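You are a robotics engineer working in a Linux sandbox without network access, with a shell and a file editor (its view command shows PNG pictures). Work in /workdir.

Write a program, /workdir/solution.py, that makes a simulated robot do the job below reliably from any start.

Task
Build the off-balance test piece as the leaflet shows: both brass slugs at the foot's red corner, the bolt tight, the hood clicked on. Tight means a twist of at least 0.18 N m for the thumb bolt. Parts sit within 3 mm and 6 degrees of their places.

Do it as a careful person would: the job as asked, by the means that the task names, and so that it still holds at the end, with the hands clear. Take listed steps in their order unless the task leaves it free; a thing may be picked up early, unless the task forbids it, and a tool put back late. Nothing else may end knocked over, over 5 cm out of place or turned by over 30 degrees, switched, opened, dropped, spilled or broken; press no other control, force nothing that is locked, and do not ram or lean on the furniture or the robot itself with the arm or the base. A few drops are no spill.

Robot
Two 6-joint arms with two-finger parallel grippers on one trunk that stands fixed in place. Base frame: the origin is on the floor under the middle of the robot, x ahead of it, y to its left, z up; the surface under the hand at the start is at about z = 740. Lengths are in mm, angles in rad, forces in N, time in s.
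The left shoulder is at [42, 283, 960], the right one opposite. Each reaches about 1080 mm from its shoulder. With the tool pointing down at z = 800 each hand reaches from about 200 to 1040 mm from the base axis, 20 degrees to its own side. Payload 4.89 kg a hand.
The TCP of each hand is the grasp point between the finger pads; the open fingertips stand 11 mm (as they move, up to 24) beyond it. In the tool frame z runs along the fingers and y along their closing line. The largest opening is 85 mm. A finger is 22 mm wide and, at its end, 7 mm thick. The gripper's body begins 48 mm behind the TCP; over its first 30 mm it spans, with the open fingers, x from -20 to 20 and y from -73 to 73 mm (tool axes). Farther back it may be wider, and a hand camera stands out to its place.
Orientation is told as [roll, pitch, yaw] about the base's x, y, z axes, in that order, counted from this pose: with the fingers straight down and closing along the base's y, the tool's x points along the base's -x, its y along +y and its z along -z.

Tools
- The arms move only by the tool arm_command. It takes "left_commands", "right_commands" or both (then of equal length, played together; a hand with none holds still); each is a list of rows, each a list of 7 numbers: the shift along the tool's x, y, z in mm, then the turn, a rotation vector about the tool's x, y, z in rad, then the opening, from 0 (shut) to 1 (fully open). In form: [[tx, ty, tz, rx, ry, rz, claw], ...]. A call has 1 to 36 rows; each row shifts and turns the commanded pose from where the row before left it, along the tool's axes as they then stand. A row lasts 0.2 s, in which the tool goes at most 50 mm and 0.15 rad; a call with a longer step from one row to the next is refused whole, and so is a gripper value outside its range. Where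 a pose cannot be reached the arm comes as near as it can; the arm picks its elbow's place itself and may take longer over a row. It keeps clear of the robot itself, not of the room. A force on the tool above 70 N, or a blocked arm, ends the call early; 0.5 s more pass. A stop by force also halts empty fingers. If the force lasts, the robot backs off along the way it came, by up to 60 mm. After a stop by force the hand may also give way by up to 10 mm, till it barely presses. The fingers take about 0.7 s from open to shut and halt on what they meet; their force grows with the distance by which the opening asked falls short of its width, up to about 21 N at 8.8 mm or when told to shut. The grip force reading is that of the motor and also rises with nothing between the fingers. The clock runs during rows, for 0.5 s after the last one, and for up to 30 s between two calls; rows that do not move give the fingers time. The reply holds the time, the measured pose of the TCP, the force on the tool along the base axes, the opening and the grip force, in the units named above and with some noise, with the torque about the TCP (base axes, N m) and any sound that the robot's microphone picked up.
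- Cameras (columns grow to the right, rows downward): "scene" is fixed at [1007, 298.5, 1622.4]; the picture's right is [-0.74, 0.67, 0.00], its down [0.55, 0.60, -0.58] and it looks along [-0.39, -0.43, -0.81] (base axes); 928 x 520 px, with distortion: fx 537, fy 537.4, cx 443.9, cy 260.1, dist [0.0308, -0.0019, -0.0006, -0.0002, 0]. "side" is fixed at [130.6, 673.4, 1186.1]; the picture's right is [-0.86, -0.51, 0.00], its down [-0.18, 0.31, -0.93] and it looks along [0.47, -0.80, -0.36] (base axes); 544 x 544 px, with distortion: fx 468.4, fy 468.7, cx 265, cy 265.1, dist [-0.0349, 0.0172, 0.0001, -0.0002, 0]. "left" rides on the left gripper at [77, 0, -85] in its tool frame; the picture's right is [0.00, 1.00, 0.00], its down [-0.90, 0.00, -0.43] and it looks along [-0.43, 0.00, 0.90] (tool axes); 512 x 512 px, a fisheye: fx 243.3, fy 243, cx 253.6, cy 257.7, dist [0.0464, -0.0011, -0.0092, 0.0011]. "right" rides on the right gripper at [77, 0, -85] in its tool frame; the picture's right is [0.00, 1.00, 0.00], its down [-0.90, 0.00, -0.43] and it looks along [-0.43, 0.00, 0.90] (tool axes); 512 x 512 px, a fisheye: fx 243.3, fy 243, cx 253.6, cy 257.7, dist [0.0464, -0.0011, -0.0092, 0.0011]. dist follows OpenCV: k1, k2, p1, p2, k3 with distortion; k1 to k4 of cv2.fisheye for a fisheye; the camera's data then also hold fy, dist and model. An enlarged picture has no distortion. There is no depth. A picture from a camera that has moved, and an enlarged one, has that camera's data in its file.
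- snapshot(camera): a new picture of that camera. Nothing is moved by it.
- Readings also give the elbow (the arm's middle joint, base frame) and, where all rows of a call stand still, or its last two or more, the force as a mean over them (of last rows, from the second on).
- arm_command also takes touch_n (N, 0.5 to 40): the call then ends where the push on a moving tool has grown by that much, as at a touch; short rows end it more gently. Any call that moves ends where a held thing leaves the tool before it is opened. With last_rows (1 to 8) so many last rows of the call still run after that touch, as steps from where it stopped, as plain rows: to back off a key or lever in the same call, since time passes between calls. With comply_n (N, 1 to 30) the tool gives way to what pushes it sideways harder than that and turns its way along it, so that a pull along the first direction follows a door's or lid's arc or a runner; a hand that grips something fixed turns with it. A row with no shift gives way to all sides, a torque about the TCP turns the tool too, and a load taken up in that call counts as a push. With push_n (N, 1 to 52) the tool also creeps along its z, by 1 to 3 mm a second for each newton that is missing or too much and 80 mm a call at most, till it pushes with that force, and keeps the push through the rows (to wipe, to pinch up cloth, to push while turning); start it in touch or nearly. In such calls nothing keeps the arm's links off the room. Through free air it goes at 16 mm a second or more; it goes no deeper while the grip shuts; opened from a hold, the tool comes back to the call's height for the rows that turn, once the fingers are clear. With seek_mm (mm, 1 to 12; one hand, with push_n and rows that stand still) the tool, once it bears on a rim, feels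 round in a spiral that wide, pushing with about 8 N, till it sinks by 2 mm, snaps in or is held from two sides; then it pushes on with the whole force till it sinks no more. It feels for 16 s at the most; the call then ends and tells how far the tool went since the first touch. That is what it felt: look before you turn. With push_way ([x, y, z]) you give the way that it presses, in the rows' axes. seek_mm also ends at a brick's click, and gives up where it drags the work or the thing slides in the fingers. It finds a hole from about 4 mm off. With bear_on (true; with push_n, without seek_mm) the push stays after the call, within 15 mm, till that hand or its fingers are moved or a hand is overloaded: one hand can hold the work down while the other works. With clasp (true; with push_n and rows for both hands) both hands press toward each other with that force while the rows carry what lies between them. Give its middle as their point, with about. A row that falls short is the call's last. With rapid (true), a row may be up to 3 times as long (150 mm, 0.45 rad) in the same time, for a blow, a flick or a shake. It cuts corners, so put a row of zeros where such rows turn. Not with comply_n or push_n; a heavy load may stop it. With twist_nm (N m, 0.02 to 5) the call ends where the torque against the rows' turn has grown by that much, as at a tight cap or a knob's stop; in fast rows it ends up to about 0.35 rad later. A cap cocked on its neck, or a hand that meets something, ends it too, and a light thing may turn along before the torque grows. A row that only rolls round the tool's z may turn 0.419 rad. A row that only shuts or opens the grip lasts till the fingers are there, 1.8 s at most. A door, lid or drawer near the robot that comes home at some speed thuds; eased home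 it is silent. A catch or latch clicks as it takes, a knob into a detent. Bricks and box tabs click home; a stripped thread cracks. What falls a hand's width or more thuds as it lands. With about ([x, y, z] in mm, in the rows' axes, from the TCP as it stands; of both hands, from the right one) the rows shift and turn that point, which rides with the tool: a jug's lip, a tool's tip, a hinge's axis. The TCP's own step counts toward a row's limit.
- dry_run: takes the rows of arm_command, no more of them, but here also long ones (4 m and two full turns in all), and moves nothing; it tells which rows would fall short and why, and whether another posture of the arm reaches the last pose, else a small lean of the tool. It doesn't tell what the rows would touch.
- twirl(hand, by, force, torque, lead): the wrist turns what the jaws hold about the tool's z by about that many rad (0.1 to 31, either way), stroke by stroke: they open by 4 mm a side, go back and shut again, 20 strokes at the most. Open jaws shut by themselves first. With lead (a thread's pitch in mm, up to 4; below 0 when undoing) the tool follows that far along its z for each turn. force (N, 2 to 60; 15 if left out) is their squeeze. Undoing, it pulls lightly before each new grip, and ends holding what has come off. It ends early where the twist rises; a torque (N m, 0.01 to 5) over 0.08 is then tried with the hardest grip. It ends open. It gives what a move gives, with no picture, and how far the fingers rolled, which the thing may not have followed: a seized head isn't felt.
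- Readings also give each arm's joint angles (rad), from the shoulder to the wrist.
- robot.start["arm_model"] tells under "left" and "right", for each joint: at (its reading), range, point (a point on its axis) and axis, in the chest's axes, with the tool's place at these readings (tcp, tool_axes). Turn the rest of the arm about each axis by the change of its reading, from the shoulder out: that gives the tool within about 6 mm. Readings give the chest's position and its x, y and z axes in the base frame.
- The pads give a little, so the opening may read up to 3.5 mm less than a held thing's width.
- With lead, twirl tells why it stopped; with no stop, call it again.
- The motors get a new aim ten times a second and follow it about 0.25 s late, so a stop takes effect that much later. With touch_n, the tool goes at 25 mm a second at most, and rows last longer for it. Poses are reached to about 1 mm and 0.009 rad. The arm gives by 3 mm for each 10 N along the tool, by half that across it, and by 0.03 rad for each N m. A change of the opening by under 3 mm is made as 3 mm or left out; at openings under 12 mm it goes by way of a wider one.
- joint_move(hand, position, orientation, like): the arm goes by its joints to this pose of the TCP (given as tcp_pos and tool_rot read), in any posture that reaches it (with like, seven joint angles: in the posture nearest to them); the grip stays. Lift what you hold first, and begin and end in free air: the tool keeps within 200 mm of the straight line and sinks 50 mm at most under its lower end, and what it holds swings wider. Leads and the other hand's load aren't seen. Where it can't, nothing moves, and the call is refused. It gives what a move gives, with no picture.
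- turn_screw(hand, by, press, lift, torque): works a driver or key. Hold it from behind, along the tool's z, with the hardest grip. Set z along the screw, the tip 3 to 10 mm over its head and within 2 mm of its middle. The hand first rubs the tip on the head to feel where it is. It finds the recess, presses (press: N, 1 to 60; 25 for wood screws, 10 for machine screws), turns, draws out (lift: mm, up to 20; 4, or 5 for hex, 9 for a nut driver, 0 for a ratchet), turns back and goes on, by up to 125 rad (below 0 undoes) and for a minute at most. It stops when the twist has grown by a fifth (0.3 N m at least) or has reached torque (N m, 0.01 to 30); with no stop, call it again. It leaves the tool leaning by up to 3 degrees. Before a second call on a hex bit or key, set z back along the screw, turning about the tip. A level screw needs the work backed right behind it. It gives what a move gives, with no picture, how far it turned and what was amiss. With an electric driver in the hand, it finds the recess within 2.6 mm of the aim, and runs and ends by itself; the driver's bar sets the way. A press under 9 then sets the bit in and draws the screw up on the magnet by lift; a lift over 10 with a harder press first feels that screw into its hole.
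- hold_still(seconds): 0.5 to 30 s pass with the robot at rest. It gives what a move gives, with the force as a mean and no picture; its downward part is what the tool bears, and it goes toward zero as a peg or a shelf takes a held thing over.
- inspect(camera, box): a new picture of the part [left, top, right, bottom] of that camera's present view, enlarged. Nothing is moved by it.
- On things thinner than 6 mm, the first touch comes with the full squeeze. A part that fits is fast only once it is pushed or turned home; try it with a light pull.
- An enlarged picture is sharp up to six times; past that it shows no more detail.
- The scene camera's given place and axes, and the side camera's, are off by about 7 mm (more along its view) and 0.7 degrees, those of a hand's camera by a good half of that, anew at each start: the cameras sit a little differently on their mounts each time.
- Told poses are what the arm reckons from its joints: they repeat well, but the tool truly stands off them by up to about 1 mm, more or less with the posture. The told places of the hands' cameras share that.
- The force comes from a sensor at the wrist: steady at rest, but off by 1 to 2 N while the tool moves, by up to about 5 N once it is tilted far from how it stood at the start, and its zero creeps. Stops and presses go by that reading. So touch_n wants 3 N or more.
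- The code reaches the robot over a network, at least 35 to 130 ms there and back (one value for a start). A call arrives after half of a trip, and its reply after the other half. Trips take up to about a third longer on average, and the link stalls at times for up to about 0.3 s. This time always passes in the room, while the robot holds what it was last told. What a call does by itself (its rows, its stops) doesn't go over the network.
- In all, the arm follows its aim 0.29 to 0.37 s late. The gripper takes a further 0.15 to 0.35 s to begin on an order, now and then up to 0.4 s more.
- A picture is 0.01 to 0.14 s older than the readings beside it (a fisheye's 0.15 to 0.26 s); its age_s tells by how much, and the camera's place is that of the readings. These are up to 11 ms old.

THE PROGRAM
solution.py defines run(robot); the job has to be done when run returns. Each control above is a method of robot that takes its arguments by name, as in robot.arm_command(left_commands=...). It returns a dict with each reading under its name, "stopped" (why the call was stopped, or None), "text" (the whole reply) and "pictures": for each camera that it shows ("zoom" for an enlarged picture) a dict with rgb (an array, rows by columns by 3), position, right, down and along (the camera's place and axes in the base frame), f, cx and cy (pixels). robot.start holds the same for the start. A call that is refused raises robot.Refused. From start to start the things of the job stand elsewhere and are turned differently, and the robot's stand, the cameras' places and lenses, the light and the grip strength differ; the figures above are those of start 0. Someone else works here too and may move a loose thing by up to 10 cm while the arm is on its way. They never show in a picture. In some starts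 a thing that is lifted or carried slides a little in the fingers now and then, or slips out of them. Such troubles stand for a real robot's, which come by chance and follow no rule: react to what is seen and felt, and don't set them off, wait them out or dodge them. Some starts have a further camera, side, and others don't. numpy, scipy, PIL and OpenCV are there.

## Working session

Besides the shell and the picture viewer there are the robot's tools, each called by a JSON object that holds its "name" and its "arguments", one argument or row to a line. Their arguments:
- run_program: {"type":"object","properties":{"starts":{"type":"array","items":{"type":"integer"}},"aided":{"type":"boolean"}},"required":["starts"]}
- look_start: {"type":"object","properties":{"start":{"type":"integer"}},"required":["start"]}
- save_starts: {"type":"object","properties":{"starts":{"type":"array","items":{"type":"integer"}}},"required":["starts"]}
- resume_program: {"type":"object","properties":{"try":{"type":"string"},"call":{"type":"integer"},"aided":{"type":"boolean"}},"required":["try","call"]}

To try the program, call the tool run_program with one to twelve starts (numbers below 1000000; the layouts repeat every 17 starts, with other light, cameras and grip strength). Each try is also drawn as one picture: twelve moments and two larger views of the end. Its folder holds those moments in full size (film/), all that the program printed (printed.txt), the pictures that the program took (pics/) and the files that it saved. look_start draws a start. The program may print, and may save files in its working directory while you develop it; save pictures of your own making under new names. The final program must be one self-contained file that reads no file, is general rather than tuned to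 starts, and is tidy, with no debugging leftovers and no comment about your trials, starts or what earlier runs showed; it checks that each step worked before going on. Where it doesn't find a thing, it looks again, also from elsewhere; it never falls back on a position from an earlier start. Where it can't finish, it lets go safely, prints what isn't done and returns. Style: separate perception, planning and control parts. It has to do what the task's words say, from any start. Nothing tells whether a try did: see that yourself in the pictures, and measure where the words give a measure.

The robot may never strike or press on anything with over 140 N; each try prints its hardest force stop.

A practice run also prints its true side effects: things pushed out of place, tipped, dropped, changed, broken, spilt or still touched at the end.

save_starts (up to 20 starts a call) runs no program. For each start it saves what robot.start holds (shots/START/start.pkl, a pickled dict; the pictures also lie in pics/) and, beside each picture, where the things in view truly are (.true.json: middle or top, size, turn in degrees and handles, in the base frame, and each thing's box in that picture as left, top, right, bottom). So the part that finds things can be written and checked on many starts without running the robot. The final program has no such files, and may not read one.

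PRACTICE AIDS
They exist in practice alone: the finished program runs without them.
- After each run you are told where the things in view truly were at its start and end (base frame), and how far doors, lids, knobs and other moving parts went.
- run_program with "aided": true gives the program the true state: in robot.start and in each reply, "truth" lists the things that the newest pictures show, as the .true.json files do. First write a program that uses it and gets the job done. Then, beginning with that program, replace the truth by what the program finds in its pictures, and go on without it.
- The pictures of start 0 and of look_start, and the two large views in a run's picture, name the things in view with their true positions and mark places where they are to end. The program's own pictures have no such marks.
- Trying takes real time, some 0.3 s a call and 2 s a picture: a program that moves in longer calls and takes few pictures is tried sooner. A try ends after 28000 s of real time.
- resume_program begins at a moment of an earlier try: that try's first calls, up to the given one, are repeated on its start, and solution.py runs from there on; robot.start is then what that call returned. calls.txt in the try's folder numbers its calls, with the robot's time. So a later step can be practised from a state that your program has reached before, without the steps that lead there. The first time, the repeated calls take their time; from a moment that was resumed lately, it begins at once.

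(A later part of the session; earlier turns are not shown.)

View /workdir/pics/m.png

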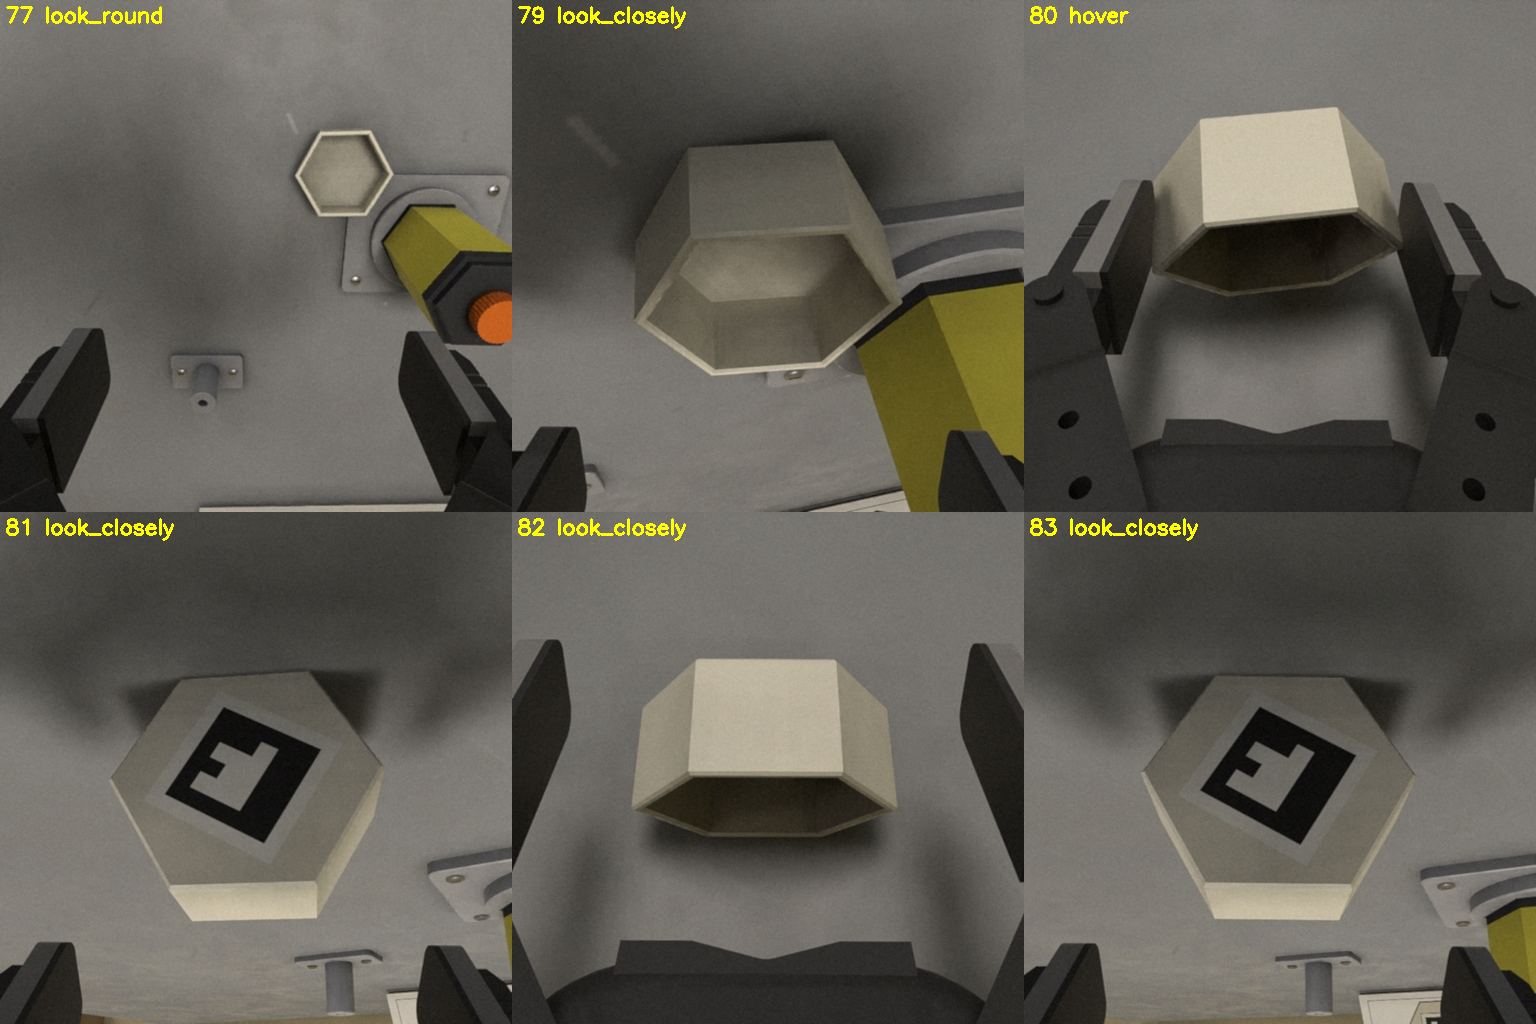

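```bash
cd /workdir && wc -l src/* && cat src/00_head.py src/10_geometry.py src/20_models.py
```

```text
   20 src/00_head.py
   97 src/10_geometry.py
  240 src/20_models.py
  563 src/30_perception.py
  271 src/40_planning.py
  148 src/50_control.py
  323 src/60_job.py
   93 src/90_debug.py
 1755 total
"""Builds the off-balance test piece.

Perception  fits edge models of the parts to the hand cameras' pictures and keeps a map of the bench.
Planning    chooses hand, grasp and path from that map, with a regrasp on the table where one is needed.
Control     moves the arms, feels the parts home and tightens the bolt.
The job     takes the leaflet's steps in their order and checks each one before the next.

Lengths are in mm and angles in rad. Poses are 4 x 4 matrices in the base frame.
"""
from contextlib import suppress
from dataclasses import dataclass, field
from functools import lru_cache

import cv2
import numpy as np
from numpy.linalg import inv, norm
from scipy.ndimage import maximum_filter1d
from scipy.spatial import ConvexHull
from scipy.spatial.transform import Rotation


# ======================================================================================================================
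# Geometry
# ======================================================================================================================

DEG = np.pi / 180
TABLE = 740.0


def pose(at=(0, 0, 0), turn=(0, 0, 0)):
    """A pose from a place and a rotation vector."""
    result = np.eye(4)
    result[:3, :3] = cv2.Rodrigues(np.array(turn, float))[0]
    result[:3, 3] = at
    return result


def shift(x=0.0, y=0.0, z=0.0):
    return pose((x, y, z))


def spin(angle):
    return pose(turn=(0, 0, angle))


def lean(angle):
    return pose(turn=(0, angle, 0))


def moved_to(frame, at):
    result = frame.copy()
    result[:3, 3] = at
    return result


def apply(frame, points):
    return np.asarray(points, float) @ frame[:3, :3].T + frame[:3, 3]


def turn_of(frame):
    return Rotation.from_matrix(frame[:3, :3]).as_rotvec()


def tilt_of(frame):
    """The angle between a pose's z and the upward direction."""
    return np.arccos(np.clip(frame[2, 2], -1, 1))


def wrap(angle):
    return (angle + np.pi) % (2 * np.pi) - np.pi


def circle(radius, count, start=0.0):
    angles = start + np.arange(count) * 2 * np.pi / count
    return radius * np.c_[np.cos(angles), np.sin(angles)]


def grid(*axes):
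    return np.stack(np.meshgrid(*axes, indexing='ij'), -1).reshape(-1, len(axes))


@dataclass(eq=False)
class Solid:
    """A convex body, given by its corners and by its faces as rows of outward normal and offset."""
    corners: np.ndarray
    faces: np.ndarray

    @classmethod
    def around(cls, corners):
        corners = np.array(corners, float)
        return cls(corners, np.unique(ConvexHull(corners).equations.round(6), axis=0))

    def placed(self, frame):
        return Solid(apply(frame, self.corners), self.faces @ inv(frame))

    def distance(self, points):
        """How far points lie outside; never more than they truly do."""
        return (points @ self.faces[:, :3].T + self.faces[:, 3]).max(-1)

    def hides(self, eye, points, rind=1.2):
        """Whether the sight lines from the eye to the points pass through more than the body's rind."""
        near = self.faces[:, :3] @ eye + self.faces[:, 3] + rind
        far = points @ self.faces[:, :3].T + self.faces[:, 3] + rind
        crossing = near / np.where(near == far, 1e-9, near - far)
        enter = np.where(near > 0, np.where(far < 0, crossing, 2), 0).max(1)
        leave = np.where((near <= 0) & (far > 0), crossing, 1).min(1)
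        return enter < leave


def box(xs, ys, zs):
    return Solid.around(grid(xs, ys, zs))


def prism(sides, apothem, bottom, top):
    ring = circle(apothem / np.cos(np.pi / sides), sides)
    return Solid.around([(x, y, z) for x, y in ring for z in (bottom, top)])


# ======================================================================================================================
# Models of the parts and of the hand
# ======================================================================================================================

SEEN, EDGE, GREY, PALE, WHITE, DARK, RED, ORANGE, WOOD, GOLD, YELLOW, GREEN, BLUE = (1 << bit for bit in range(13))
UP, DOWN = (0, 0, 1), (0, 0, -1)
FOOT_LEVEL = TABLE + 6
POCKETS = circle(15.3, 3)
RACK_HOLES = grid((-25, 25), (-50, 0, 50))
HOOD_MARKER = ('......', '......', '.####.', '..###.', '..#.#.', '......')


def line(start, end, normal_a, normal_b, pitch=3.5):
    """Edge samples as rows of point, tangent and the normals of the two faces that meet there."""
    start, run = np.array(start, float), np.subtract(end, start)
    count = max(1, round(norm(run) / pitch))
    return [np.r_[start + run * (k + 0.5) / count, run / norm(run), normal_a, normal_b] for k in range(count)]


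def lathe(outline, hexagonal=False, at=(0, 0)):
    """The outer edges of an outline (radius, z), walked with the material on its left, swept round the z axis."""
    outline = np.array(outline, float)
    runs = np.diff(outline, axis=0)
    normals = np.c_[runs[:, 1], -runs[:, 0]] / norm(runs, axis=1)[:, None]

    def around(radius, z, angle):
        return np.array([radius * np.cos(angle), radius * np.sin(angle), z])

    def corner(index, angle):
        return around(outline[index, 0] / np.cos(30 * DEG), outline[index, 1], angle)

    rows = []
    for i in range(1, len(outline) - 1):
        if normals[i - 1] @ runs[i] > 1e-6:
            continue
        for a in np.arange(0, 360, 60 if hexagonal else 360 / max(12, round(2.5 * outline[i, 0]))) * DEG:
            if hexagonal:
                faces = around(*normals[i - 1], a + 30 * DEG), around(*normals[i], a + 30 * DEG)
                rows += line(corner(i, a), corner(i, a + 60 * DEG), *faces)
            else:
                faces = around(*normals[i - 1], a), around(*normals[i], a)
                rows.append(np.r_[around(*outline[i], a) + (*at, 0), around(1, 0, a + 90 * DEG), *faces])
    for i in np.flatnonzero(runs[:, 1] > 2.5) if hexagonal else ():
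        for a in np.arange(0, 360, 60) * DEG:
            rows += line(corner(i, a), corner(i + 1, a), around(1, 0, a - 30 * DEG), around(1, 0, a + 30 * DEG))
    return rows


def block(radius, bottom, top, chamfer=1.0):
    """The outline of a block with chamfered rims."""
    side = [(radius, bottom + chamfer), (radius, top - chamfer)]
    if chamfer:
        side = [(radius - chamfer, bottom)] + side + [(radius - chamfer, top)]
    return [(0, bottom)] + side + [(0, top)]


def flanks(radius, bottom, top):
    """The two side lines of a cylinder that is seen from its x side."""
    return [row for y in (-radius, radius) for row in line((0, y, bottom), (0, y, top), (1, 0, 0), (1, 0, 0), 2)]


def holes(places, radius, z, face=1):
    """Countersunk holes in a face that looks up (1) or down (-1)."""
    outline = [(radius + 2, z), (radius + 1, z), (radius, z - face), (radius, z - 2 * face)]
    return [row for at in places for row in lathe(outline[::face], at=at)]


def drawn(corners, z):
    """A polygon that is seen from above."""
    ends = [(x, y, z) for x, y in corners]
    return [row for a, b in zip(ends, ends[1:] + ends[:1]) for row in line(a, b, UP, UP)]


def oblong(half_x, half_y, z):
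    return drawn([(half_x, half_y), (-half_x, half_y), (-half_x, -half_y), (half_x, -half_y)], z)


def spots(places, z, colour, normal=UP):
    """Colour samples as rows of point, normal and the colours allowed there."""
    return [(x, y, z, *normal, colour) for x, y in places]


def hex_spots(apothem, places, colour):
    """Colour samples on all six sides, at places (across, z) of each."""
    return [(apothem * c - across * s, apothem * s + across * c, z, c, s, 0, colour)
            for c, s in circle(1, 6, 30 * DEG) for across, z in places]


def round_spots(radius, heights, colour):
    return [(radius * np.cos(a), radius * np.sin(a), z, np.cos(a), np.sin(a), 0, colour)
            for a in (-0.6, 0, 0.6) for z in heights]


def end_spots(places, height, colour):
    return spots(places, height, colour) + spots(places, 0, colour, DOWN)


@dataclass(eq=False)
class Shape:
    """A kind of thing. Its frame has the origin in the middle of its underside and a corner along x."""
    name: str
    edges: np.ndarray
    skin: np.ndarray
    solids: list
    folds: int                  # how often it looks the same in one turn about z; 0 if it is round
    clue: tuple                 # (z, colour, mm): this colour shows within that distance of the axis at z
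    marks: np.ndarray = ()      # colour samples that tell its ends and corners apart
    sockets: tuple = ()         # (x, y, z of the floor) of the holes that a slug can stand in
    tilts: tuple = (0,)         # the tilts, in degrees, in which it usually rests
    odd_tilts: tuple = ()       # those in which it may rest after a fall
    holds: tuple = ()           # (z, width) of the places where the pads can take it, the best first
    reversible: bool = False
    count: int = 1

    def __post_init__(self):
        shuffle = np.random.default_rng(0).permutation
        self.edges, self.skin = shuffle(np.float32(self.edges)), shuffle(np.float32(self.skin))
        self.marks = np.float32(self.marks).reshape(-1, 7)
        self.corners = np.vstack([solid.corners for solid in self.solids])
        self.height = self.corners[:, 2].max()
        self.middle = np.array([0, 0, self.height / 2])
        self.flip = shift(z=self.height) @ lean(np.pi)
        self.size = norm(self.corners - self.middle, axis=1).max()


def slug(name, colour, end_colour, clue):
    return Shape(
        name, lathe(block(7, 0, 32)) + flanks(7, 1, 31),
        round_spots(7, (6, 13, 20, 27), colour) + end_spots(circle(3.5, 5), 32, end_colour),
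        [prism(12, 7, 0, 32)], 0, (16, *clue), tilts=(0, 90), odd_tilts=(75, 55, 35), holds=[(23.5, 14)],
        reversible=True, count=2)


def hex_part(name, apothem, height, held_at, edges, skin, folds, clue, **more):
    more.setdefault('solids', [prism(6, apothem, 0, height)])
    return Shape(name, edges, skin, folds=folds, clue=clue, odd_tilts=(180, 90, 15, 165),
                 holds=[(held_at, 2 * apothem)], **more)


RIM = np.vstack([circle(19, 3, 60 * DEG), circle(21, 6, 30 * DEG), circle(24, 3, 60 * DEG)])
BORE = [(0, 0)]

BRASS = slug('brass slug', GOLD, GOLD | YELLOW, (GOLD, 4))
ALUMINIUM = slug('aluminium slug', GREY | WOOD | DARK, GREY, (EDGE, 8))
PLASTIC = slug('green slug', GREEN, GREEN, (GREEN, 4))
FOOT = Shape(
    'foot',
    lathe([(28, 8)] + block(28, 0, 12, 0)[2:], True) + lathe([(25.1, 12)] + block(25.1, 0, 32)[3:], True)
    + holes(POCKETS, 7.3, 32) + holes(BORE, 3.35, 32),
    spots(RIM, 32, DARK) + hex_spots(25.1, [(0, 22)], DARK),
    [prism(6, 28, 0, 12), prism(6, 25.1, 12, 32)], 1, (32, DARK, 3),
    marks=spots([(25, 0)], 32, RED) + [(28, y, z, 0.866, y / 3.4, 0, RED) for y in (-1.7, 1.7) for z in (18, 26)],
    sockets=[(x, y, 14) for x, y in POCKETS])
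CARRIER = hex_part(
    'carrier', 25.1, 36.6, 20,
    lathe(block(25.1, 0, 36.6), True) + holes(POCKETS, 7.3, 36.6) + holes(BORE, 3.35, 36.6)
    + holes(POCKETS, 7.3, 0, -1) + holes(BORE, 3.35, 0, -1),
    end_spots(RIM, 36.6, BLUE) + hex_spots(25.1, grid((-10, 10), (9, 27)), BLUE), 3, (18, BLUE, 8),
    marks=hex_spots(25.1, grid((-3.5, 3.5), (21.5,)), PALE) + hex_spots(25.1, grid((-4, 4), (15,)), BLUE),
    sockets=[(x, y, 18.6) for x, y in POCKETS])
KEEPER = hex_part(
    'keeper', 25.1, 18.75, 9,
    lathe(block(25.1, 0, 18.75), True) + holes(POCKETS, 4, 18.75) + holes(BORE, 3.35, 18.75)
    + holes(POCKETS, 7.3, 0, -1) + holes(BORE, 3.35, 0, -1),
    end_spots(RIM, 18.75, WHITE) + hex_spots(25.1, [(0, 9)], PALE), 3, (9, WHITE, 12))
SLEEVE = hex_part(
    'sleeve', 28, 82.6, 62,
    lathe([(25.4, 1), (25.4, 0)] + block(28, 0, 82.6, 0.6)[1:-1] + [(25.4, 82.6), (25.4, 81.6)], True),
    end_spots(circle(26.6, 6, 30 * DEG), 82.6, YELLOW) + hex_spots(28, grid((-8, 8), (15, 41, 68)), YELLOW),
    6, (41, YELLOW, 28), reversible=True)
END_PLATE = hex_part(
    'end plate', 28, 20.8, 11.5,
    lathe(block(25.1, 0, 20.8)[:3] + block(28, 6.2, 14.2, 0)[:-1] + block(25.1, 0, 20.8)[3:], True)
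    + holes(BORE, 3.35, 20.8) + holes(BORE, 3.35, 0, -1) + lathe([(12, 20.8), (11, 20.8), (10, 20.8)]),
    end_spots(RIM, 20.8, DARK) + hex_spots(28, [(0, 10)], DARK), 6, (10, DARK, 14),
    marks=spots(circle(8, 6), 20.8, GOLD | YELLOW) + spots(circle(8, 6), 0, DARK, DOWN),
    solids=[prism(6, 25.1, 0, 20.8), prism(6, 28, 6.2, 14.2)])
HOOD = hex_part(
    'hood', 28, 27, 13.5,
    lathe([(25.4, 1), (25.4, 0), (28, 0)] + block(28, 0, 27)[3:], True) + oblong(13.3, 13.3, 27),
    spots(circle(23, 12), 27, WHITE) + spots(circle(10, 4), 0, PALE, DOWN) + hex_spots(28, [(0, 13)], PALE),
    1, (13, WHITE, 14),
    marks=[(4.43 * (column - 2.5), 4.43 * (2.5 - row), 27, *UP, PALE if HOOD_MARKER[row][column] == '#' else DARK)
           for row in range(1, 5) for column in range(1, 5)])
BOLT = Shape(
    'bolt',
    lathe([(0, 0), (3, 0), (3, 1)]) + flanks(3, 1, 83) + lathe(block(7, 83, 88, 0)[:3]) + flanks(7, 83, 88)
    + lathe(block(13, 88, 98, 0)) + flanks(13, 88, 98),
    round_spots(13, (91, 95), ORANGE) + spots(circle(7, 6), 98, ORANGE),
    [prism(8, 3, 0, 83), prism(12, 7, 83, 88), prism(16, 13, 88, 98)], 0, (93, ORANGE, 3),
    tilts=(83.5,), odd_tilts=(0, 180, 70, 55, 98, 112), holds=[(92.5, 26), (55, 6), (30, 6)])
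NEST = Shape(
    'nest', oblong(57.25, 47.5, 6) + lathe([(40, 6)] + block(40, 0, 14, 0)[2:]),
    spots(grid((-48, 48), (-20, 20)), 6, GREY), [box((-57.3, 57.3), (-47.5, 47.5), (0, 6)), prism(16, 40, 6, 14)],
    2, (38, DARK, 3))
RACK = Shape(
    'rack', oblong(45, 75, 12) + [row for at in RACK_HOLES for row in lathe([(9, 12), (7.8, 12), (7, 12)], at=at)],
    spots(grid((-40, -10, 10, 40), (-68, -25, 25, 68)), 12, WOOD), [box((-45, 45), (-75, 75), (0, 12))],
    2, (12, WOOD, 3), sockets=[(x, y, 5) for x, y in RACK_HOLES])
STAND = Shape(
    'bolt stand', oblong(18, 32, 4) + lathe([(11, 4)] + block(11, 0, 45)[3:]) + holes(BORE, 3.4, 45),
    spots(circle(7.5, 6), 45, GREY), [box((-18, 18), (-32, 32), (0, 4)), prism(12, 11, 4, 45)], 2, (45, DARK, 3),
    marks=spots(BORE, 45, DARK))

FIXTURES = (NEST, RACK, STAND)
PARTS = (SLEEVE, CARRIER, HOOD, KEEPER, END_PLATE, BOLT, BRASS, PLASTIC, ALUMINIUM)

POINTING_DOWN = lean(np.pi)
FULLY_OPEN = 85.0
CAMERA = shift(77, 0, -85) @ lean(-25.63 * DEG) @ spin(90 * DEG)


def finger_length(opening):
    """How far the fingertips stand beyond the TCP."""
    return np.interp(opening, (0, 14, 26, 50, 56, 70, 85), (23.6, 24.2, 23.8, 20.9, 19.6, 16, 10.5))


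@lru_cache(maxsize=None)
def finger_boxes(opening):
    """Extents (x, y, z) of the pads, fingers and knuckles, in the tool's frame."""
    tip, inner = finger_length(opening), opening / 2
    one = [((-11, 11), (inner, inner + 8), (tip - 18, tip)),
           ((-11, 11), (inner, inner + 15), (tip - 42, tip - 18)),
           ((-20, 20), (inner + 2, inner + 32), (-48, tip - 42))]
    return one + [(xs, (-outer, -inner), zs) for xs, (inner, outer), zs in one]


def finger_solids(opening):
    return [box(*extents) for extents in finger_boxes(round(opening))]



@lru_cache(maxsize=None)
def hand_points(opening):
    """Points that fill the fingers, the gripper's body, the camera and the wrist, in the tool's frame."""
    body = [((-20, 20), (-73, 73), (-78, -48)), ((40, 110), (-30, 30), (-135, -72))]
    filled = [grid(*[np.linspace(low, high, 2 + int((high - low) / (4 if zs[1] > 8 else 12))) for low, high in (xs, ys, zs)])
              for xs, ys, zs in finger_boxes(opening) + body]
    return np.float32(np.vstack(filled + [[(x, y, z) for x, y in circle(45, 18) for z in range(-80, -240, -16)]]))
```

```bash
cd /workdir && cat src/30_perception.py
```

```text
# ======================================================================================================================
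# Perception
# ======================================================================================================================

RESTING = (20, 20, 0.05, 0.001, 0.001, 0.3)     # how far a fit may go along and about the axes of its frame
SEATED = (3, 3, 5, 0.05, 0.05, 0.3)
UNSURE = (10, 10, 5, 0.2, 0.2, 0.3)
CLOSE = (1.5, 1, 0.6, 0.4, 0.25, 0.25)          # how far from a good guess edges are looked for, round by round


@dataclass
class Mount:
    """What a hand's readings have to be corrected by: the camera's seat, and the arm's offset over the table."""
    seat: np.ndarray = field(default_factory=pose)
    offset: np.ndarray = field(default_factory=lambda: np.zeros(3))


def colour_map(image, scale):
    """The colours that each pixel may count as, judged against the table round it. The scale is in pixels per mm."""
    small = cv2.resize(image, (64, 64), interpolation=cv2.INTER_AREA)
    dullness = np.ptp(small, axis=2) / (small.max(2) + 1)
    plain = (dullness <= max(0.25, np.percentile(dullness, 20))) & (small.mean(2) > 0.5 * np.percentile(small.mean(2), 70))
    grey = np.median(small[plain] if plain.any() else small.reshape(-1, 3), axis=0) + 1
    light = np.uint8(np.where(plain, 100 * (small / grey).mean(2), 100).clip(40, 250))
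    light = cv2.medianBlur(np.pad(light, 32, 'reflect'), min(63, int(9 * scale) * 2 + 1))[32:-32, 32:-32]
    hue, tint, value = cv2.split(cv2.cvtColor(image / grey, cv2.COLOR_RGB2HSV))
    value = value / cv2.resize(np.float32(light) / 100, value.shape[::-1])

    def hued(low, high, least):
        return ((hue - low) % 360 < high - low) & (tint > least) & (tint * value > 0.08)

    tests = {SEEN: True, GREY: (tint < 0.22) & (value > 0.5), PALE: (tint < 0.4) & (value > 0.62),
             WHITE: (tint < 0.3) & (value > 1.1), DARK: (value < 0.68) & (tint * value < 0.14),
             RED: hued(-15, 11, 0.35), ORANGE: hued(9, 27, 0.55), WOOD: hued(22, 46, 0.2) & (tint < 0.6),
             GOLD: hued(28, 52, 0.55), YELLOW: hued(46, 66, np.where(value > 1.7, 0.15, 0.45)),
             GREEN: hued(90, 165, 0.2), BLUE: hued(195, 240, 0.3)}
    return sum(colour * passed for colour, passed in tests.items()).astype(np.uint16)


def edge_map(image, scale):
    """Near each crisp edge, a vector of length up to 1 with twice the angle of the edge's normal."""
    shrink = min(1.0, 1.4 / scale)
    small = cv2.GaussianBlur(cv2.resize(image, None, fx=shrink, fy=shrink, interpolation=cv2.INTER_AREA), (0, 0), 0.7)
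    dx, dy = (cv2.Sobel(small, -1, *order, scale=1 / 8) for order in ((1, 0), (0, 1)))
    xx, yy, xy = (dx * dx).mean(2), (dy * dy).mean(2), (dx * dy).mean(2)
    steep, angle = np.sqrt(xx + yy), np.arctan2(2 * xy, xx - yy)
    rows, columns = np.float32(np.indices(steep.shape))

    def beside(step):
        return [cv2.remap(steep, columns + k * np.cos(angle / 2), rows + k * np.sin(angle / 2), cv2.INTER_LINEAR)
                for k in (-step, step)]

    crisp = np.maximum(steep - np.mean(beside(2.5), axis=0), 0) ** 2 * (steep >= np.max(beside(1), axis=0))
    strength = crisp / (crisp + 1.2)
    vectors = cv2.GaussianBlur(np.dstack([np.cos(angle), np.sin(angle)]) * strength[..., None], (0, 0), 1.2) * 3.2
    return cv2.split(cv2.resize(vectors / np.maximum(norm(vectors, axis=2, keepdims=True), 1), image.shape[1::-1]))


class View:
    """An enlarged picture of a hand's camera. Its subject is about `depth` away."""

    def __init__(self, picture, mount, opening, depth):
        axes = np.array([picture['right'], picture['down'], picture['along']]).T
        self.told = pose(picture['position'], Rotation.from_matrix(axes).as_rotvec())
        self.mount, self.focal = mount, float(picture['f'])
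        self.centre = np.float32([picture['cx'], picture['cy']])
        self.fingers = [solid.placed(self.told @ inv(CAMERA)) for solid in finger_solids(opening)]
        image, self.scale = np.float32(picture['rgb']), self.focal / depth
        self.sharp, self.soft = (cv2.GaussianBlur(image, (0, 0), blur) for blur in (0.9, max(0.9, 0.4 * self.scale)))
        self.slopes = edge_map(image, self.scale)
        self.colours = colour_map(cv2.GaussianBlur(image, (0, 0), 0.5 * self.scale), self.scale)
        self.colours[np.hypot(*self.slopes) > 0.6] |= EDGE
        self.colours[[0, -1]] = self.colours[:, [0, -1]] = 0
        self.mask_fingers()

    def mask_fingers(self):
        self.colours[self.outline([solid.placed(shift(*self.mount.offset)) for solid in self.fingers], 3)] = 0

    @property
    def frame(self):
        return shift(*self.mount.offset) @ self.told @ self.mount.seat

    @property
    def eye(self):
        return self.frame[:3, 3]

    def project(self, points):
        """The columns and rows at which points are seen."""
        into = inv(self.frame)
        x, y, z = np.float32(into[:3, :3] @ points.T + into[:3, 3:])
        return self.focal * np.array([x, y]) / np.maximum(z, 1) + self.centre[:, None]

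    def pixel(self, columns, rows):
        """Flat indices of the nearest pixels; what is out of the picture falls on its border, which is not SEEN."""
        height, width = self.colours.shape
        return (np.clip(rows + 0.5, 0, height - 1).astype(np.int32) * width
                + np.clip(columns + 0.5, 0, width - 1).astype(np.int32))

    def shows(self, points):
        return self.colours.take(self.pixel(*self.project(points))) > 0

    def outline(self, solids, margin):
        """The pixels that solids cover, with a margin."""
        mask = np.zeros(self.colours.shape, np.uint8)
        for solid in solids:
            cv2.fillConvexPoly(mask, cv2.convexHull(np.int32(self.project(solid.corners).T.clip(-9000, 9000).copy())), 1)
        return cv2.dilate(mask, np.ones((2 * margin + 1,) * 2)) > 0

    def bare_table(self):
        """The pixels of the largest stretch of plain grey."""
        edges = cv2.dilate(self.colours & EDGE, np.ones((3, 3)))
        _, labels, stats, _ = cv2.connectedComponentsWithStats(np.uint8((self.colours & GREY > 0) & (edges == 0)), None, 4)
        return labels == 1 + stats[1:, cv2.CC_STAT_AREA].argmax() if len(stats) > 1 else labels > 0

    def in_camera(self, shape, poses):
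        """Poses in the camera's frame, round shapes spun with their x to the eye, and the eye in their frames."""
        local = np.float32(inv(self.frame) @ poses)
        eyes = -np.einsum('nji,nj->ni', local[:, :3, :3], local[:, :3, 3])
        if shape.folds == 0:
            off_axis = np.hypot(eyes[:, :1], eyes[:, 1:2]) + 1e-6
            cos, sin = (eyes[:, :2] / off_axis).T[..., None]
            x, y = local[:, :, 0], local[:, :, 1]
            local[:, :, 0], local[:, :, 1] = cos * x + sin * y, cos * y - sin * x
            eyes[:, :1], eyes[:, 1] = off_axis, 0
        return local, eyes

    def unhidden(self, shape, local, points, others):
        """Which points of a shape, posed in the camera's frame, are hidden neither by it nor by others."""
        placed = self.frame @ local
        points, eye = apply(placed, points), self.eye
        solids = [solid.placed(placed) for solid in shape.solids] + self.fingers + list(others)
        return ~np.any([solid.hides(eye, points) for solid in solids], axis=0)

    def rate(self, shape, poses, samples=None, others=None):
        """For each pose: how well its edges, skin and marks agree with the picture, and the weight of each verdict."""
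        local, eyes = self.in_camera(shape, poses)
        axes = np.ascontiguousarray(local[:, :3].transpose(1, 2, 0))

        def look_up(rows, normals, least):
            x, y, z = rows[:, :3] @ axes[:, :3] + axes[:, 3:]
            z = np.maximum(z, 1)
            x, y = x / z, y / z
            index = self.pixel(self.focal * x + self.centre[0], self.focal * y + self.centre[1])
            colours = self.colours.take(index)
            front = np.any([n @ eyes.T - (n * rows[:, :3]).sum(1)[:, None] > least * z for n in normals], axis=0)
            shown = front & (colours > 0)
            if others is not None:
                shown &= self.unhidden(shape, local[0], rows[:, :3], others)[:, None]
            return x, y, index, colours, front, shown

        edges = shape.edges[:samples]
        x, y, index, _, front, shown = look_up(edges, (edges[:, 6:9], edges[:, 9:]), 0.0)
        tx, ty, tz = edges[:, 3:6] @ axes[:, :3]
        tx, ty = tx - x * tz, ty - y * tz
        length = np.sqrt(tx * tx + ty * ty) + 1e-6
        along = ((ty * ty - tx * tx) * self.slopes[0].take(index) - 2 * tx * ty * self.slopes[1].take(index)) / length
        verdicts = [((along * shown).sum(0), (length * shown).sum(0), (length * front).sum(0))]
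        for rows in (shape.skin[:samples and samples // 2], shape.marks[:samples and 0]):
            *_, colours, front, shown = look_up(rows, (rows[:, 3:6],), 0.25)
            verdicts.append((((colours & np.uint16(rows[:, 6:]) > 0) & shown).sum(0), shown.sum(0), front.sum(0)))
        hits, shown, front = np.float32(verdicts).transpose(1, 0, 2)
        return hits / (shown + 1e-6), (shown / (front + 1e-6)) ** 2

    def visible_edges(self, shape, placed, others):
        """Points and tangents of the edges that the camera sees, in its frame."""
        (local,), (eye,) = self.in_camera(shape, placed[None])
        edges = shape.edges
        sight = eye - edges[:, :3]
        front = np.maximum((edges[:, 6:9] * sight).sum(1), (edges[:, 9:] * sight).sum(1)) > 0.02 * norm(eye)
        edges = edges[front & self.unhidden(shape, local, edges[:, :3], others)]
        return apply(local, edges[:, :3]), edges[:, 3:6] @ local[:3, :3].T

    def match(self, shape, placed, others, reach):
        """Visible edge points in the camera's frame, the image normals there, how many pixels along these the nearest
        clear edges lie (within about `reach` mm), and the width of that search in pixels."""
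        points, tangents = self.visible_edges(shape, placed, others)
        flat = points[:, :2] / points[:, 2:]
        pixels, runs = self.focal * flat + self.centre, tangents[:, :2] - flat * tangents[:, 2:]
        keep = (norm(runs, axis=1) > 0.25) & (pixels > 4).all(1) & (pixels < np.array(self.colours.shape[::-1]) - 5).all(1)
        if keep.sum() < 8:
            return None
        points, pixels, runs = points[keep], pixels[keep], runs[keep] / norm(runs[keep], axis=1)[:, None]
        normals = np.c_[-runs[:, 1], runs[:, 0]]
        scale = self.focal / np.median(points[:, 2])
        window = max(1.2, reach * scale)
        image, step = (self.soft, max(0.5, scale / 4)) if reach > 1 else (self.sharp, 0.5)
        offsets = step * np.arange(-int(2 * window / step) - 3, int(2 * window / step) + 4)
        across = pixels[:, None] + offsets[:, None] * normals[:, None]
        profiles = np.mean([cv2.remap(image, np.float32(across + k * scale * runs[:, None]), None, cv2.INTER_LINEAR,
                                      borderMode=cv2.BORDER_REPLICATE) for k in (-0.4, -0.2, 0, 0.2, 0.4)], axis=0)
        steep = norm(profiles[:, 2:] - profiles[:, :-2], axis=2)
        before, here, after = steep[:, :-2], steep[:, 1:-1], steep[:, 2:]
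        appeal = np.sqrt(here) * np.exp(-0.5 * (offsets[2:-2] / window) ** 2)
        appeal[(here <= before) | (here < after) | (here < 1.5)] = 0
        found = np.flatnonzero(appeal.max(1) > 0)
        peak = appeal[found].argmax(1)
        before, here, after = before[found, peak], here[found, peak], after[found, peak]
        misses = offsets[2:-2][peak] + 0.5 * step * (before - after) / (before - 2 * here + after)
        return points[found], normals[found], misses, window

    def leverage(self, points, normals, frame):
        """How far points (in the camera's frame) move along image normals as they shift and turn in a frame."""
        pull = np.c_[normals, -(normals * points[:, :2]).sum(1) / points[:, 2]] * self.focal / points[:, 2:]
        into = inv(frame) @ self.frame
        pull = pull @ into[:3, :3].T
        return np.c_[pull, np.cross(apply(into, points), pull)]


def rate(shape, poses, views, samples=None, others=None):
    """How well each pose agrees with all the pictures that show it: 0 to 1 for its edges, its skin and its marks."""
    sums, weights = np.zeros((2, 3, len(poses)))
    middles = poses[:, :3, :3] @ shape.middle + poses[:, :3, 3]
    for view in views:
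        shown = np.flatnonzero(view.shows(middles))
        for start in range(0, len(shown), 1500):
            some = shown[start:start + 1500]
            verdicts, trust = view.rate(shape, poses[some], samples, others)
            sums[:, some] += verdicts * trust
            weights[:, some] += trust
    return (sums + [[0], [0.025], [0.05]]) / (weights + [[0.05 * min(len(views), 6)], [0.05], [0.05]])


def score(shape, poses, views, samples=None, others=None):
    edges, skin, marks = rate(shape, poses, views, samples, others)
    return edges * skin * (0.5 + 0.5 * marks)


def close_score(shape, placed, views, others):
    """The score for pictures from close by, where edges tell much and the hand's shadow spoils the colours."""
    edges, skin, marks = rate(shape, placed[None], views, others=others)[:, 0]
    return edges * min(1.0, 2.5 * skin) * (0.5 + 0.5 * marks)


def solve(rows, misses, windows, gone, leeway):
    """A robust least-squares step, held back by the leeway of each unknown, of which `gone` is already used."""
    stiffness = np.diag(1 / np.square(leeway))
    step = np.zeros(len(leeway))
    for _ in range(4):
        weights = 1 / (1 + (2.5 * (misses - rows @ step) / windows) ** 2) / (3 + windows) ** 2
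        weighted = rows.T * weights
        step = np.linalg.solve(weighted @ rows + stiffness, weighted @ misses - stiffness @ gone)
    return step


def fit(shape, guess, views, others=(), leeway=RESTING, frame=None, reaches=(2.5, 1.5, 1, 0.6, 0.4, 0.25)):
    """The pose near a guess whose edges lie best on those in the pictures."""
    frame = pose(apply(guess, shape.middle)) if frame is None else frame
    views = [view for view in views if view.shows(apply(guess, shape.corners)).any()]
    placed, gone = guess, np.zeros(6)
    for reach in reaches:
        rows = [np.zeros((0, 8))]
        for view in views:
            if found := view.match(shape, placed, others, reach):
                points, normals, misses, window = found
                rows.append(np.c_[view.leverage(points, normals, frame), misses, np.full(len(misses), window)])
        rows = np.vstack(rows)
        step = solve(rows[:, :6], rows[:, 6], rows[:, 7], gone, leeway)
        placed, gone = frame @ pose(step[:3], step[3:]) @ inv(frame) @ placed, gone + step
    return placed


class Relief:
    """Heights on a grid over the bench."""
    CORNER, CELL, SHAPE = np.array([100.0, -900.0]), 2.0, (600, 900)

    def __init__(self, heights=TABLE):
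        self.heights = np.zeros(self.SHAPE, np.float32) + np.float32(heights)

    @classmethod
    def places(cls, mask):
        return np.argwhere(mask) * cls.CELL + cls.CORNER

    def add(self, things, with_sockets=False):
        for thing in things:
            for solid in thing.solids:
                cover = cv2.fillConvexPoly(np.zeros(self.SHAPE, np.uint8), cv2.convexHull(self.cells(solid.corners)), 1)
                np.maximum(self.heights, solid.corners[:, 2].max(), out=self.heights, where=cover > 0)
            for socket in thing.shape.sockets if with_sockets else ():
                floor = apply(thing.pose, socket)
                cv2.circle(self.heights, self.cells(floor).tolist(), 5, floor[2], -1)
        return self

    def cells(self, points):
        """(column, row) of the cells under points."""
        return np.int32(((points[..., 1::-1] - self.CORNER[::-1]) / self.CELL).round().clip(0, np.array(self.SHAPE[::-1]) - 1))

    def under(self, points):
        cells = self.cells(points)
        return self.heights[cells[..., 1], cells[..., 0]]

    def grown(self, margin):
        rounds = 1 + int(margin / 16)
        disc = cv2.getStructuringElement(cv2.MORPH_ELLIPSE, (2 * round(margin / self.CELL / rounds) + 1,) * 2)
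        return Relief(cv2.dilate(self.heights, disc, iterations=rounds))

    def settle(self, shape, turn, places):
        """Poses of a shape, turned as given, that rests on this relief with its clue over each of the places."""
        offset = turn[:3, 2] * shape.clue[0]
        corners = apply(turn, shape.corners) - (*offset[:2], 0)
        corners = corners[corners[:, 2] < corners[:, 2].min() + (12 if turn[2, 2] ** 2 < 0.999 else 1)]
        poses = np.tile(turn, (len(places), 1, 1))
        poses[:, :2, 3] = places - offset[:2]
        poses[:, 2, 3] = (self.under(places[:, None] + 0.9 * corners[:, :2]) - corners[:, 2]).max(1)
        return poses


def patch(middle, radius, pitch=2.0):
    offsets = grid(*[np.arange(-(radius // pitch), radius // pitch + 1) * pitch] * 2)
    return offsets[norm(offsets, axis=1) <= radius] + middle[:2]


def attitudes(shape, tilt):
    """The ways that a shape with this tilt can be turned, close enough together for the edge map."""
    level, lying = tilt in (0, 180), tilt == 90
    arm = norm(apply(lean(tilt * DEG), shape.corners - (0, 0, shape.clue[0]))[:, :2], axis=1).max()
    if level:
        span = 0 if shape.folds == 0 else 180 if shape.folds == 2 else 60
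    else:
        span = 180 if lying and shape.reversible else 360
    headings = np.linspace(0, span * DEG, max(1, round(span * DEG * arm / 4)), endpoint=False)
    spins = (0,) if level or shape.folds == 0 else (30,) if lying else (0, 30)
    return [spin(heading) @ lean(tilt * DEG) @ spin(angle * DEG) for heading in headings for angle in spins]


def clued(shape, points, views):
    """Which points have the shape's telltale colour close by, in most of the pictures that show them."""
    _, colour, within = shape.clue
    votes = np.zeros(len(points))
    for view in views:
        verdicts = np.where(cv2.distanceTransform(np.uint8(view.colours & colour == 0), cv2.DIST_L2, 3)
                            <= within * view.scale, 1.1, -1.0) * (view.colours > 0)
        votes += verdicts.take(view.pixel(*view.project(points)))
    return votes > 0


def best_of(shape, poses, views, count, apart=8):
    """The few poses, some way apart, that agree best with the pictures."""
    for samples, keep in ((28, 3000), (110, 300)):
        poses = poses[np.argsort(-score(shape, poses, views, samples))[:keep]]
    best = []
    while len(poses) and len(best) < count:
        best.append(poses[0])
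        poses = poses[norm((poses - poses[0])[:, :3] @ np.r_[shape.middle, 1], axis=1) > apart]
    return best


def refine(shape, guess, views, others):
    """A guess fitted to the pictures, with its corners and ends told apart, and its score.

    It keeps its height and tilt, unless several pictures show that it leans on something."""
    def judge(placed):
        return score(shape, placed[None], views, others=others)[0]

    placed = fit(shape, guess, views, others)
    if shape.folds in (1, 3, 6):
        ends = [placed] + [placed @ shape.flip] * (180 in shape.odd_tilts and not shape.reversible)
        turned = max((end @ spin(k * 60 * DEG) for end in ends for k in range(6 // shape.folds)), key=judge)
        placed = fit(shape, turned, views, others)
    found = [(judge(placed), placed)]
    if len(views) > 1:
        leaning = fit(shape, placed, views, others, UNSURE)
        rise = (apply(leaning, shape.corners) - apply(placed, shape.corners))[:, 2]
        if rise.max() > 2.5 and apply(leaning, shape.corners)[:, 2].min() > TABLE - 2:
            found.append((judge(leaning) - 0.05, leaning))
    return max(found, key=lambda item: item[0])


def search(shape, views, places, tilts, floor, others=(), count=1):
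    """The likeliest poses of a shape that rests on the floor over some of the places, as (score, pose), best first."""
    found = []
    for tilt in tilts:
        turns = attitudes(shape, tilt)
        height = turns[0][2, 2] * shape.clue[0] - apply(turns[0], shape.corners)[:, 2].min()
        likely = places[clued(shape, np.c_[places, floor.under(places) + height], views)]
        if len(likely):
            poses = np.concatenate([floor.settle(shape, turn, likely) for turn in turns])
            found += [refine(shape, guess, views, others) for guess in best_of(shape, poses, views, count)]
    return sorted(found, key=lambda item: -item[0])


def spot_foot(view, places):
    """The score and the pose of the foot in its nest over one of the places, going by a single picture."""
    places = places[view.shows(np.c_[places, np.full(len(places), FOOT_LEVEL + FOOT.height)])]
    return (search(FOOT, [view], places, (0,), Relief(FOOT_LEVEL), count=2) + [(0.0, None)])[0]


def sightings_of(foot, views):
    """The views that show the foot near a pose, each with the pose that it seems to have there."""
    sightings = []
    for view in views:
        if view.shows(apply(foot, FOOT.corners)).all():
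            rating, seeming = spot_foot(view, patch(foot[:3, 3], 26, 1.5))
            if rating > 0.35:
                turns = [seeming @ spin(k * 60 * DEG) for k in range(6)]
                sightings.append((view, max(turns, key=lambda turned: turned[:3, 0] @ foot[:3, 0])))
    return sightings


def calibrate(foot, sightings):
    """Corrects the hands' mounts so that all sightings show the foot in one place, and returns that pose."""
    mounts = list({id(view.mount): view.mount for view, _ in sightings}.values())
    targets = [view.project(apply(seeming, FOOT.corners)) for view, seeming in sightings]
    leeway = np.r_[30, 30, 0.01, 1e-4, 1e-4, 0.3, np.tile([4, 4, 7, 0.012, 0.012, 0.012, 0.7, 0.7, 1.5], len(mounts))]
    gone = np.zeros(len(leeway))
    for reach in (None, None, None, 1.0, 0.6, 0.4, 0.25, 0.25):
        frame, rows = pose(foot[:3, 3]), []
        for (view, _), target in zip(sightings, targets):
            if reach:
                found = view.match(FOOT, foot, (), reach)
            else:
                corners = apply(foot, FOOT.corners)
                found = (np.tile(apply(inv(view.frame), corners), (2, 1)), np.repeat(np.eye(2), len(corners), axis=0),
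                         (target - view.project(corners)).ravel(), 6 * view.scale + 20 * (not gone.any()))
            if found:
                points, normals, misses, window = found
                row, first = np.zeros((len(misses), len(leeway))), 6 + 9 * [id(m) for m in mounts].index(id(view.mount))
                row[:, :6] = view.leverage(points, normals, frame)
                row[:, first:first + 6] = -view.leverage(points, normals, view.frame)
                row[:, first + 6:first + 9] = -row[:, :3]
                rows.append(np.c_[row, misses, np.full(len(misses), window)])
        rows = np.vstack(rows)
        step = solve(rows[:, :-2], rows[:, -2], rows[:, -1], gone, leeway)
        foot, gone = frame @ pose(step[:3], step[3:6]) @ inv(frame) @ foot, gone + step
        for mount, change in zip(mounts, step[6:].reshape(-1, 9)):
            mount.seat, mount.offset = mount.seat @ pose(change[:3], change[3:6]), mount.offset + change[6:]
    return foot


def measure_grasp(shape, tool, grasp, view):
    """The pose of a held part. It may have slid along the pads or turned about their closing line."""
    frame = tool @ shift(z=finger_length(grasp.width) - 6)
    guess = tool @ inv(grasp.tool)
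    slides = grid(np.arange(-8, 8.1), np.arange(-8, 20.1), np.arange(-24, 24.1, 2) * DEG)
    changes = np.tile(np.eye(4), (len(slides), 1, 1))
    changes[:, [0, 2], 3] = slides[:, :2]
    changes[:, :3, :3] = Rotation.from_rotvec(slides[:, 2:] * (0, 1, 0)).as_matrix()
    poses = frame @ changes @ inv(frame) @ guess
    edges = np.concatenate([view.rate(shape, some, 150)[0][0] for some in np.array_split(poses, 8)])
    likeliest = poses[np.argmax(edges - 0.06 * abs(slides / (2, 10, 0.05)).sum(1) ** 0.5)]
    return fit(shape, likeliest, [view], (), (0.8, 0.3, 1.5, 0.01, 0.03, 0.01), frame, CLOSE)


def widened(mask, margin):
    """A mask over the bench's grid, grown by a margin, or shrunk by a negative one."""
    if margin < 0:
        return ~widened(~mask, -margin)
    return cv2.distanceTransform(np.uint8(~mask), cv2.DIST_L2, 5) * Relief.CELL <= margin


@dataclass(eq=False)
class Thing:
    shape: Shape
    pose: np.ndarray
    loose: bool = True

    @property
    def solids(self):
        return [solid.placed(self.pose) for solid in self.shape.solids]

    @property
    def middle(self):
        return apply(self.pose, self.shape.middle)

    def overlaps(self, other):
        points = apply(self.pose, 0.6 * (np.vstack([self.shape.corners, self.shape.middle]) - self.shape.middle)
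                       + self.shape.middle)
        return any(solid.distance(points).min() < -2 for solid in other.solids)


class Bench:
    """What stands where: the known things, the bare table, and clutter, which is whatever else hides the table."""
    CONVINCING = 0.24

    def __init__(self):
        self.things, self.disproved = [], []
        self.bare = np.zeros(Relief.SHAPE, bool)
        self.clutter = Relief()

    def loose(self, shape):
        return [thing for thing in self.things if thing.loose and thing.shape is shape]

    def solids(self, without=None):
        return [solid for thing in self.things if thing is not without for solid in thing.solids]

    def floor(self):
        """What a loose thing can rest on."""
        return Relief().add([thing for thing in self.things if not thing.loose], with_sockets=True)

    def skyline(self, without=None):
        return Relief(self.clutter.heights).add([thing for thing in self.things if thing is not without])

    def ceiling(self, without=None):
        """What the hands travel over. It allows for loose things that have been moved since they were seen."""
        loose = Relief().add(thing for thing in self.things if thing.loose and thing is not without)
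        return Relief(np.maximum(self.skyline(without).grown(24).heights, loose.grown(100).heights) + 18)

    def missing(self, shape):
        return shape.count - sum(thing.shape is shape for thing in self.things)

    def disprove(self, thing):
        self.things.remove(thing)
        self.disproved.append(thing)

    def map_table(self, views):
        points = np.c_[Relief.places(np.ones(Relief.SHAPE)), np.full(self.bare.size, TABLE)]
        bare, hidden = np.zeros((2, self.bare.size), bool)
        for view in views:
            index = view.pixel(*view.project(points))
            bare |= view.bare_table().take(index)
            hidden |= view.colours.take(index) > 0
        self.bare = bare.reshape(Relief.SHAPE) | self.bare & ~hidden.reshape(Relief.SHAPE)

    def table_top(self):
        """The bare table together with the gaps that things on it leave."""
        return widened(widened(self.bare, 85), -97)

    def map_clutter(self):
        """Takes clutter to rise steeply from its rim, as the leaflet does, and to go on behind the table."""
        area = np.zeros(Relief.SHAPE, np.uint8)
        cv2.fillConvexPoly(area, cv2.convexHull(cv2.findNonZero(np.uint8(self.bare))), 1)
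        area = widened(np.maximum.accumulate(area, axis=0) > 0, -20)
        known = widened(Relief().add(self.things).heights > TABLE, 10)
        rest = area & ~known & ~widened(self.bare, 2)
        rest = widened(widened(rest, -11), 13)
        behind = np.minimum.accumulate(rest[::-1], axis=0)[::-1].cumsum(axis=0)
        inward = np.maximum(cv2.distanceTransform(np.uint8(rest), cv2.DIST_L2, 5), behind) * Relief.CELL
        self.clutter = Relief(TABLE + rest * np.minimum(20 + 2.2 * inward, 280))

    def add_missing(self, shape, views, area, tilts):
        missing = self.missing(shape)
        if missing <= 0:
            return
        places = Relief.places(area & (Relief().add(thing for thing in self.things if thing.loose).heights == TABLE))
        if shape.size > 60:
            places = places[(places % 4 == 0).all(1)]
        found = []
        for rating, placed in search(shape, views, places, tilts, self.floor(), self.solids(), missing + 4):
            thing = Thing(shape, placed, loose=shape in PARTS)
            doubts = sum(old.shape is shape and norm(old.middle - thing.middle) < 8 for old in self.disproved)
            found.append((rating - 0.12 * doubts, thing))
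        for rating, thing in sorted(found, key=lambda item: -item[0]):
            rivals = [other for other in self.things if other.loose or not other.shape.sockets or shape.folds]
            if missing and rating > self.CONVINCING and not any(thing.overlaps(other) for other in rivals):
                self.things.append(thing)
                missing -= 1

    def take_stock(self, views, fallen=()):
        """Checks the loose things that the pictures show, and looks for those that are missing."""
        self.map_table(views)
        for thing in [thing for thing in self.things if thing.loose]:
            showing = [view for view in views if view.shows(thing.middle[None])[0]]
            if showing:
                rating, thing.pose = refine(thing.shape, thing.pose, showing, self.solids(thing))
                if rating < self.CONVINCING:
                    self.things.remove(thing)
        area = self.table_top()
        for shape in (RACK, STAND):
            self.add_missing(shape, views, area, shape.tilts)
        for shape in PARTS:
            self.add_missing(shape, views, area, shape.tilts + shape.odd_tilts * (shape in fallen))
        self.map_clutter()
```

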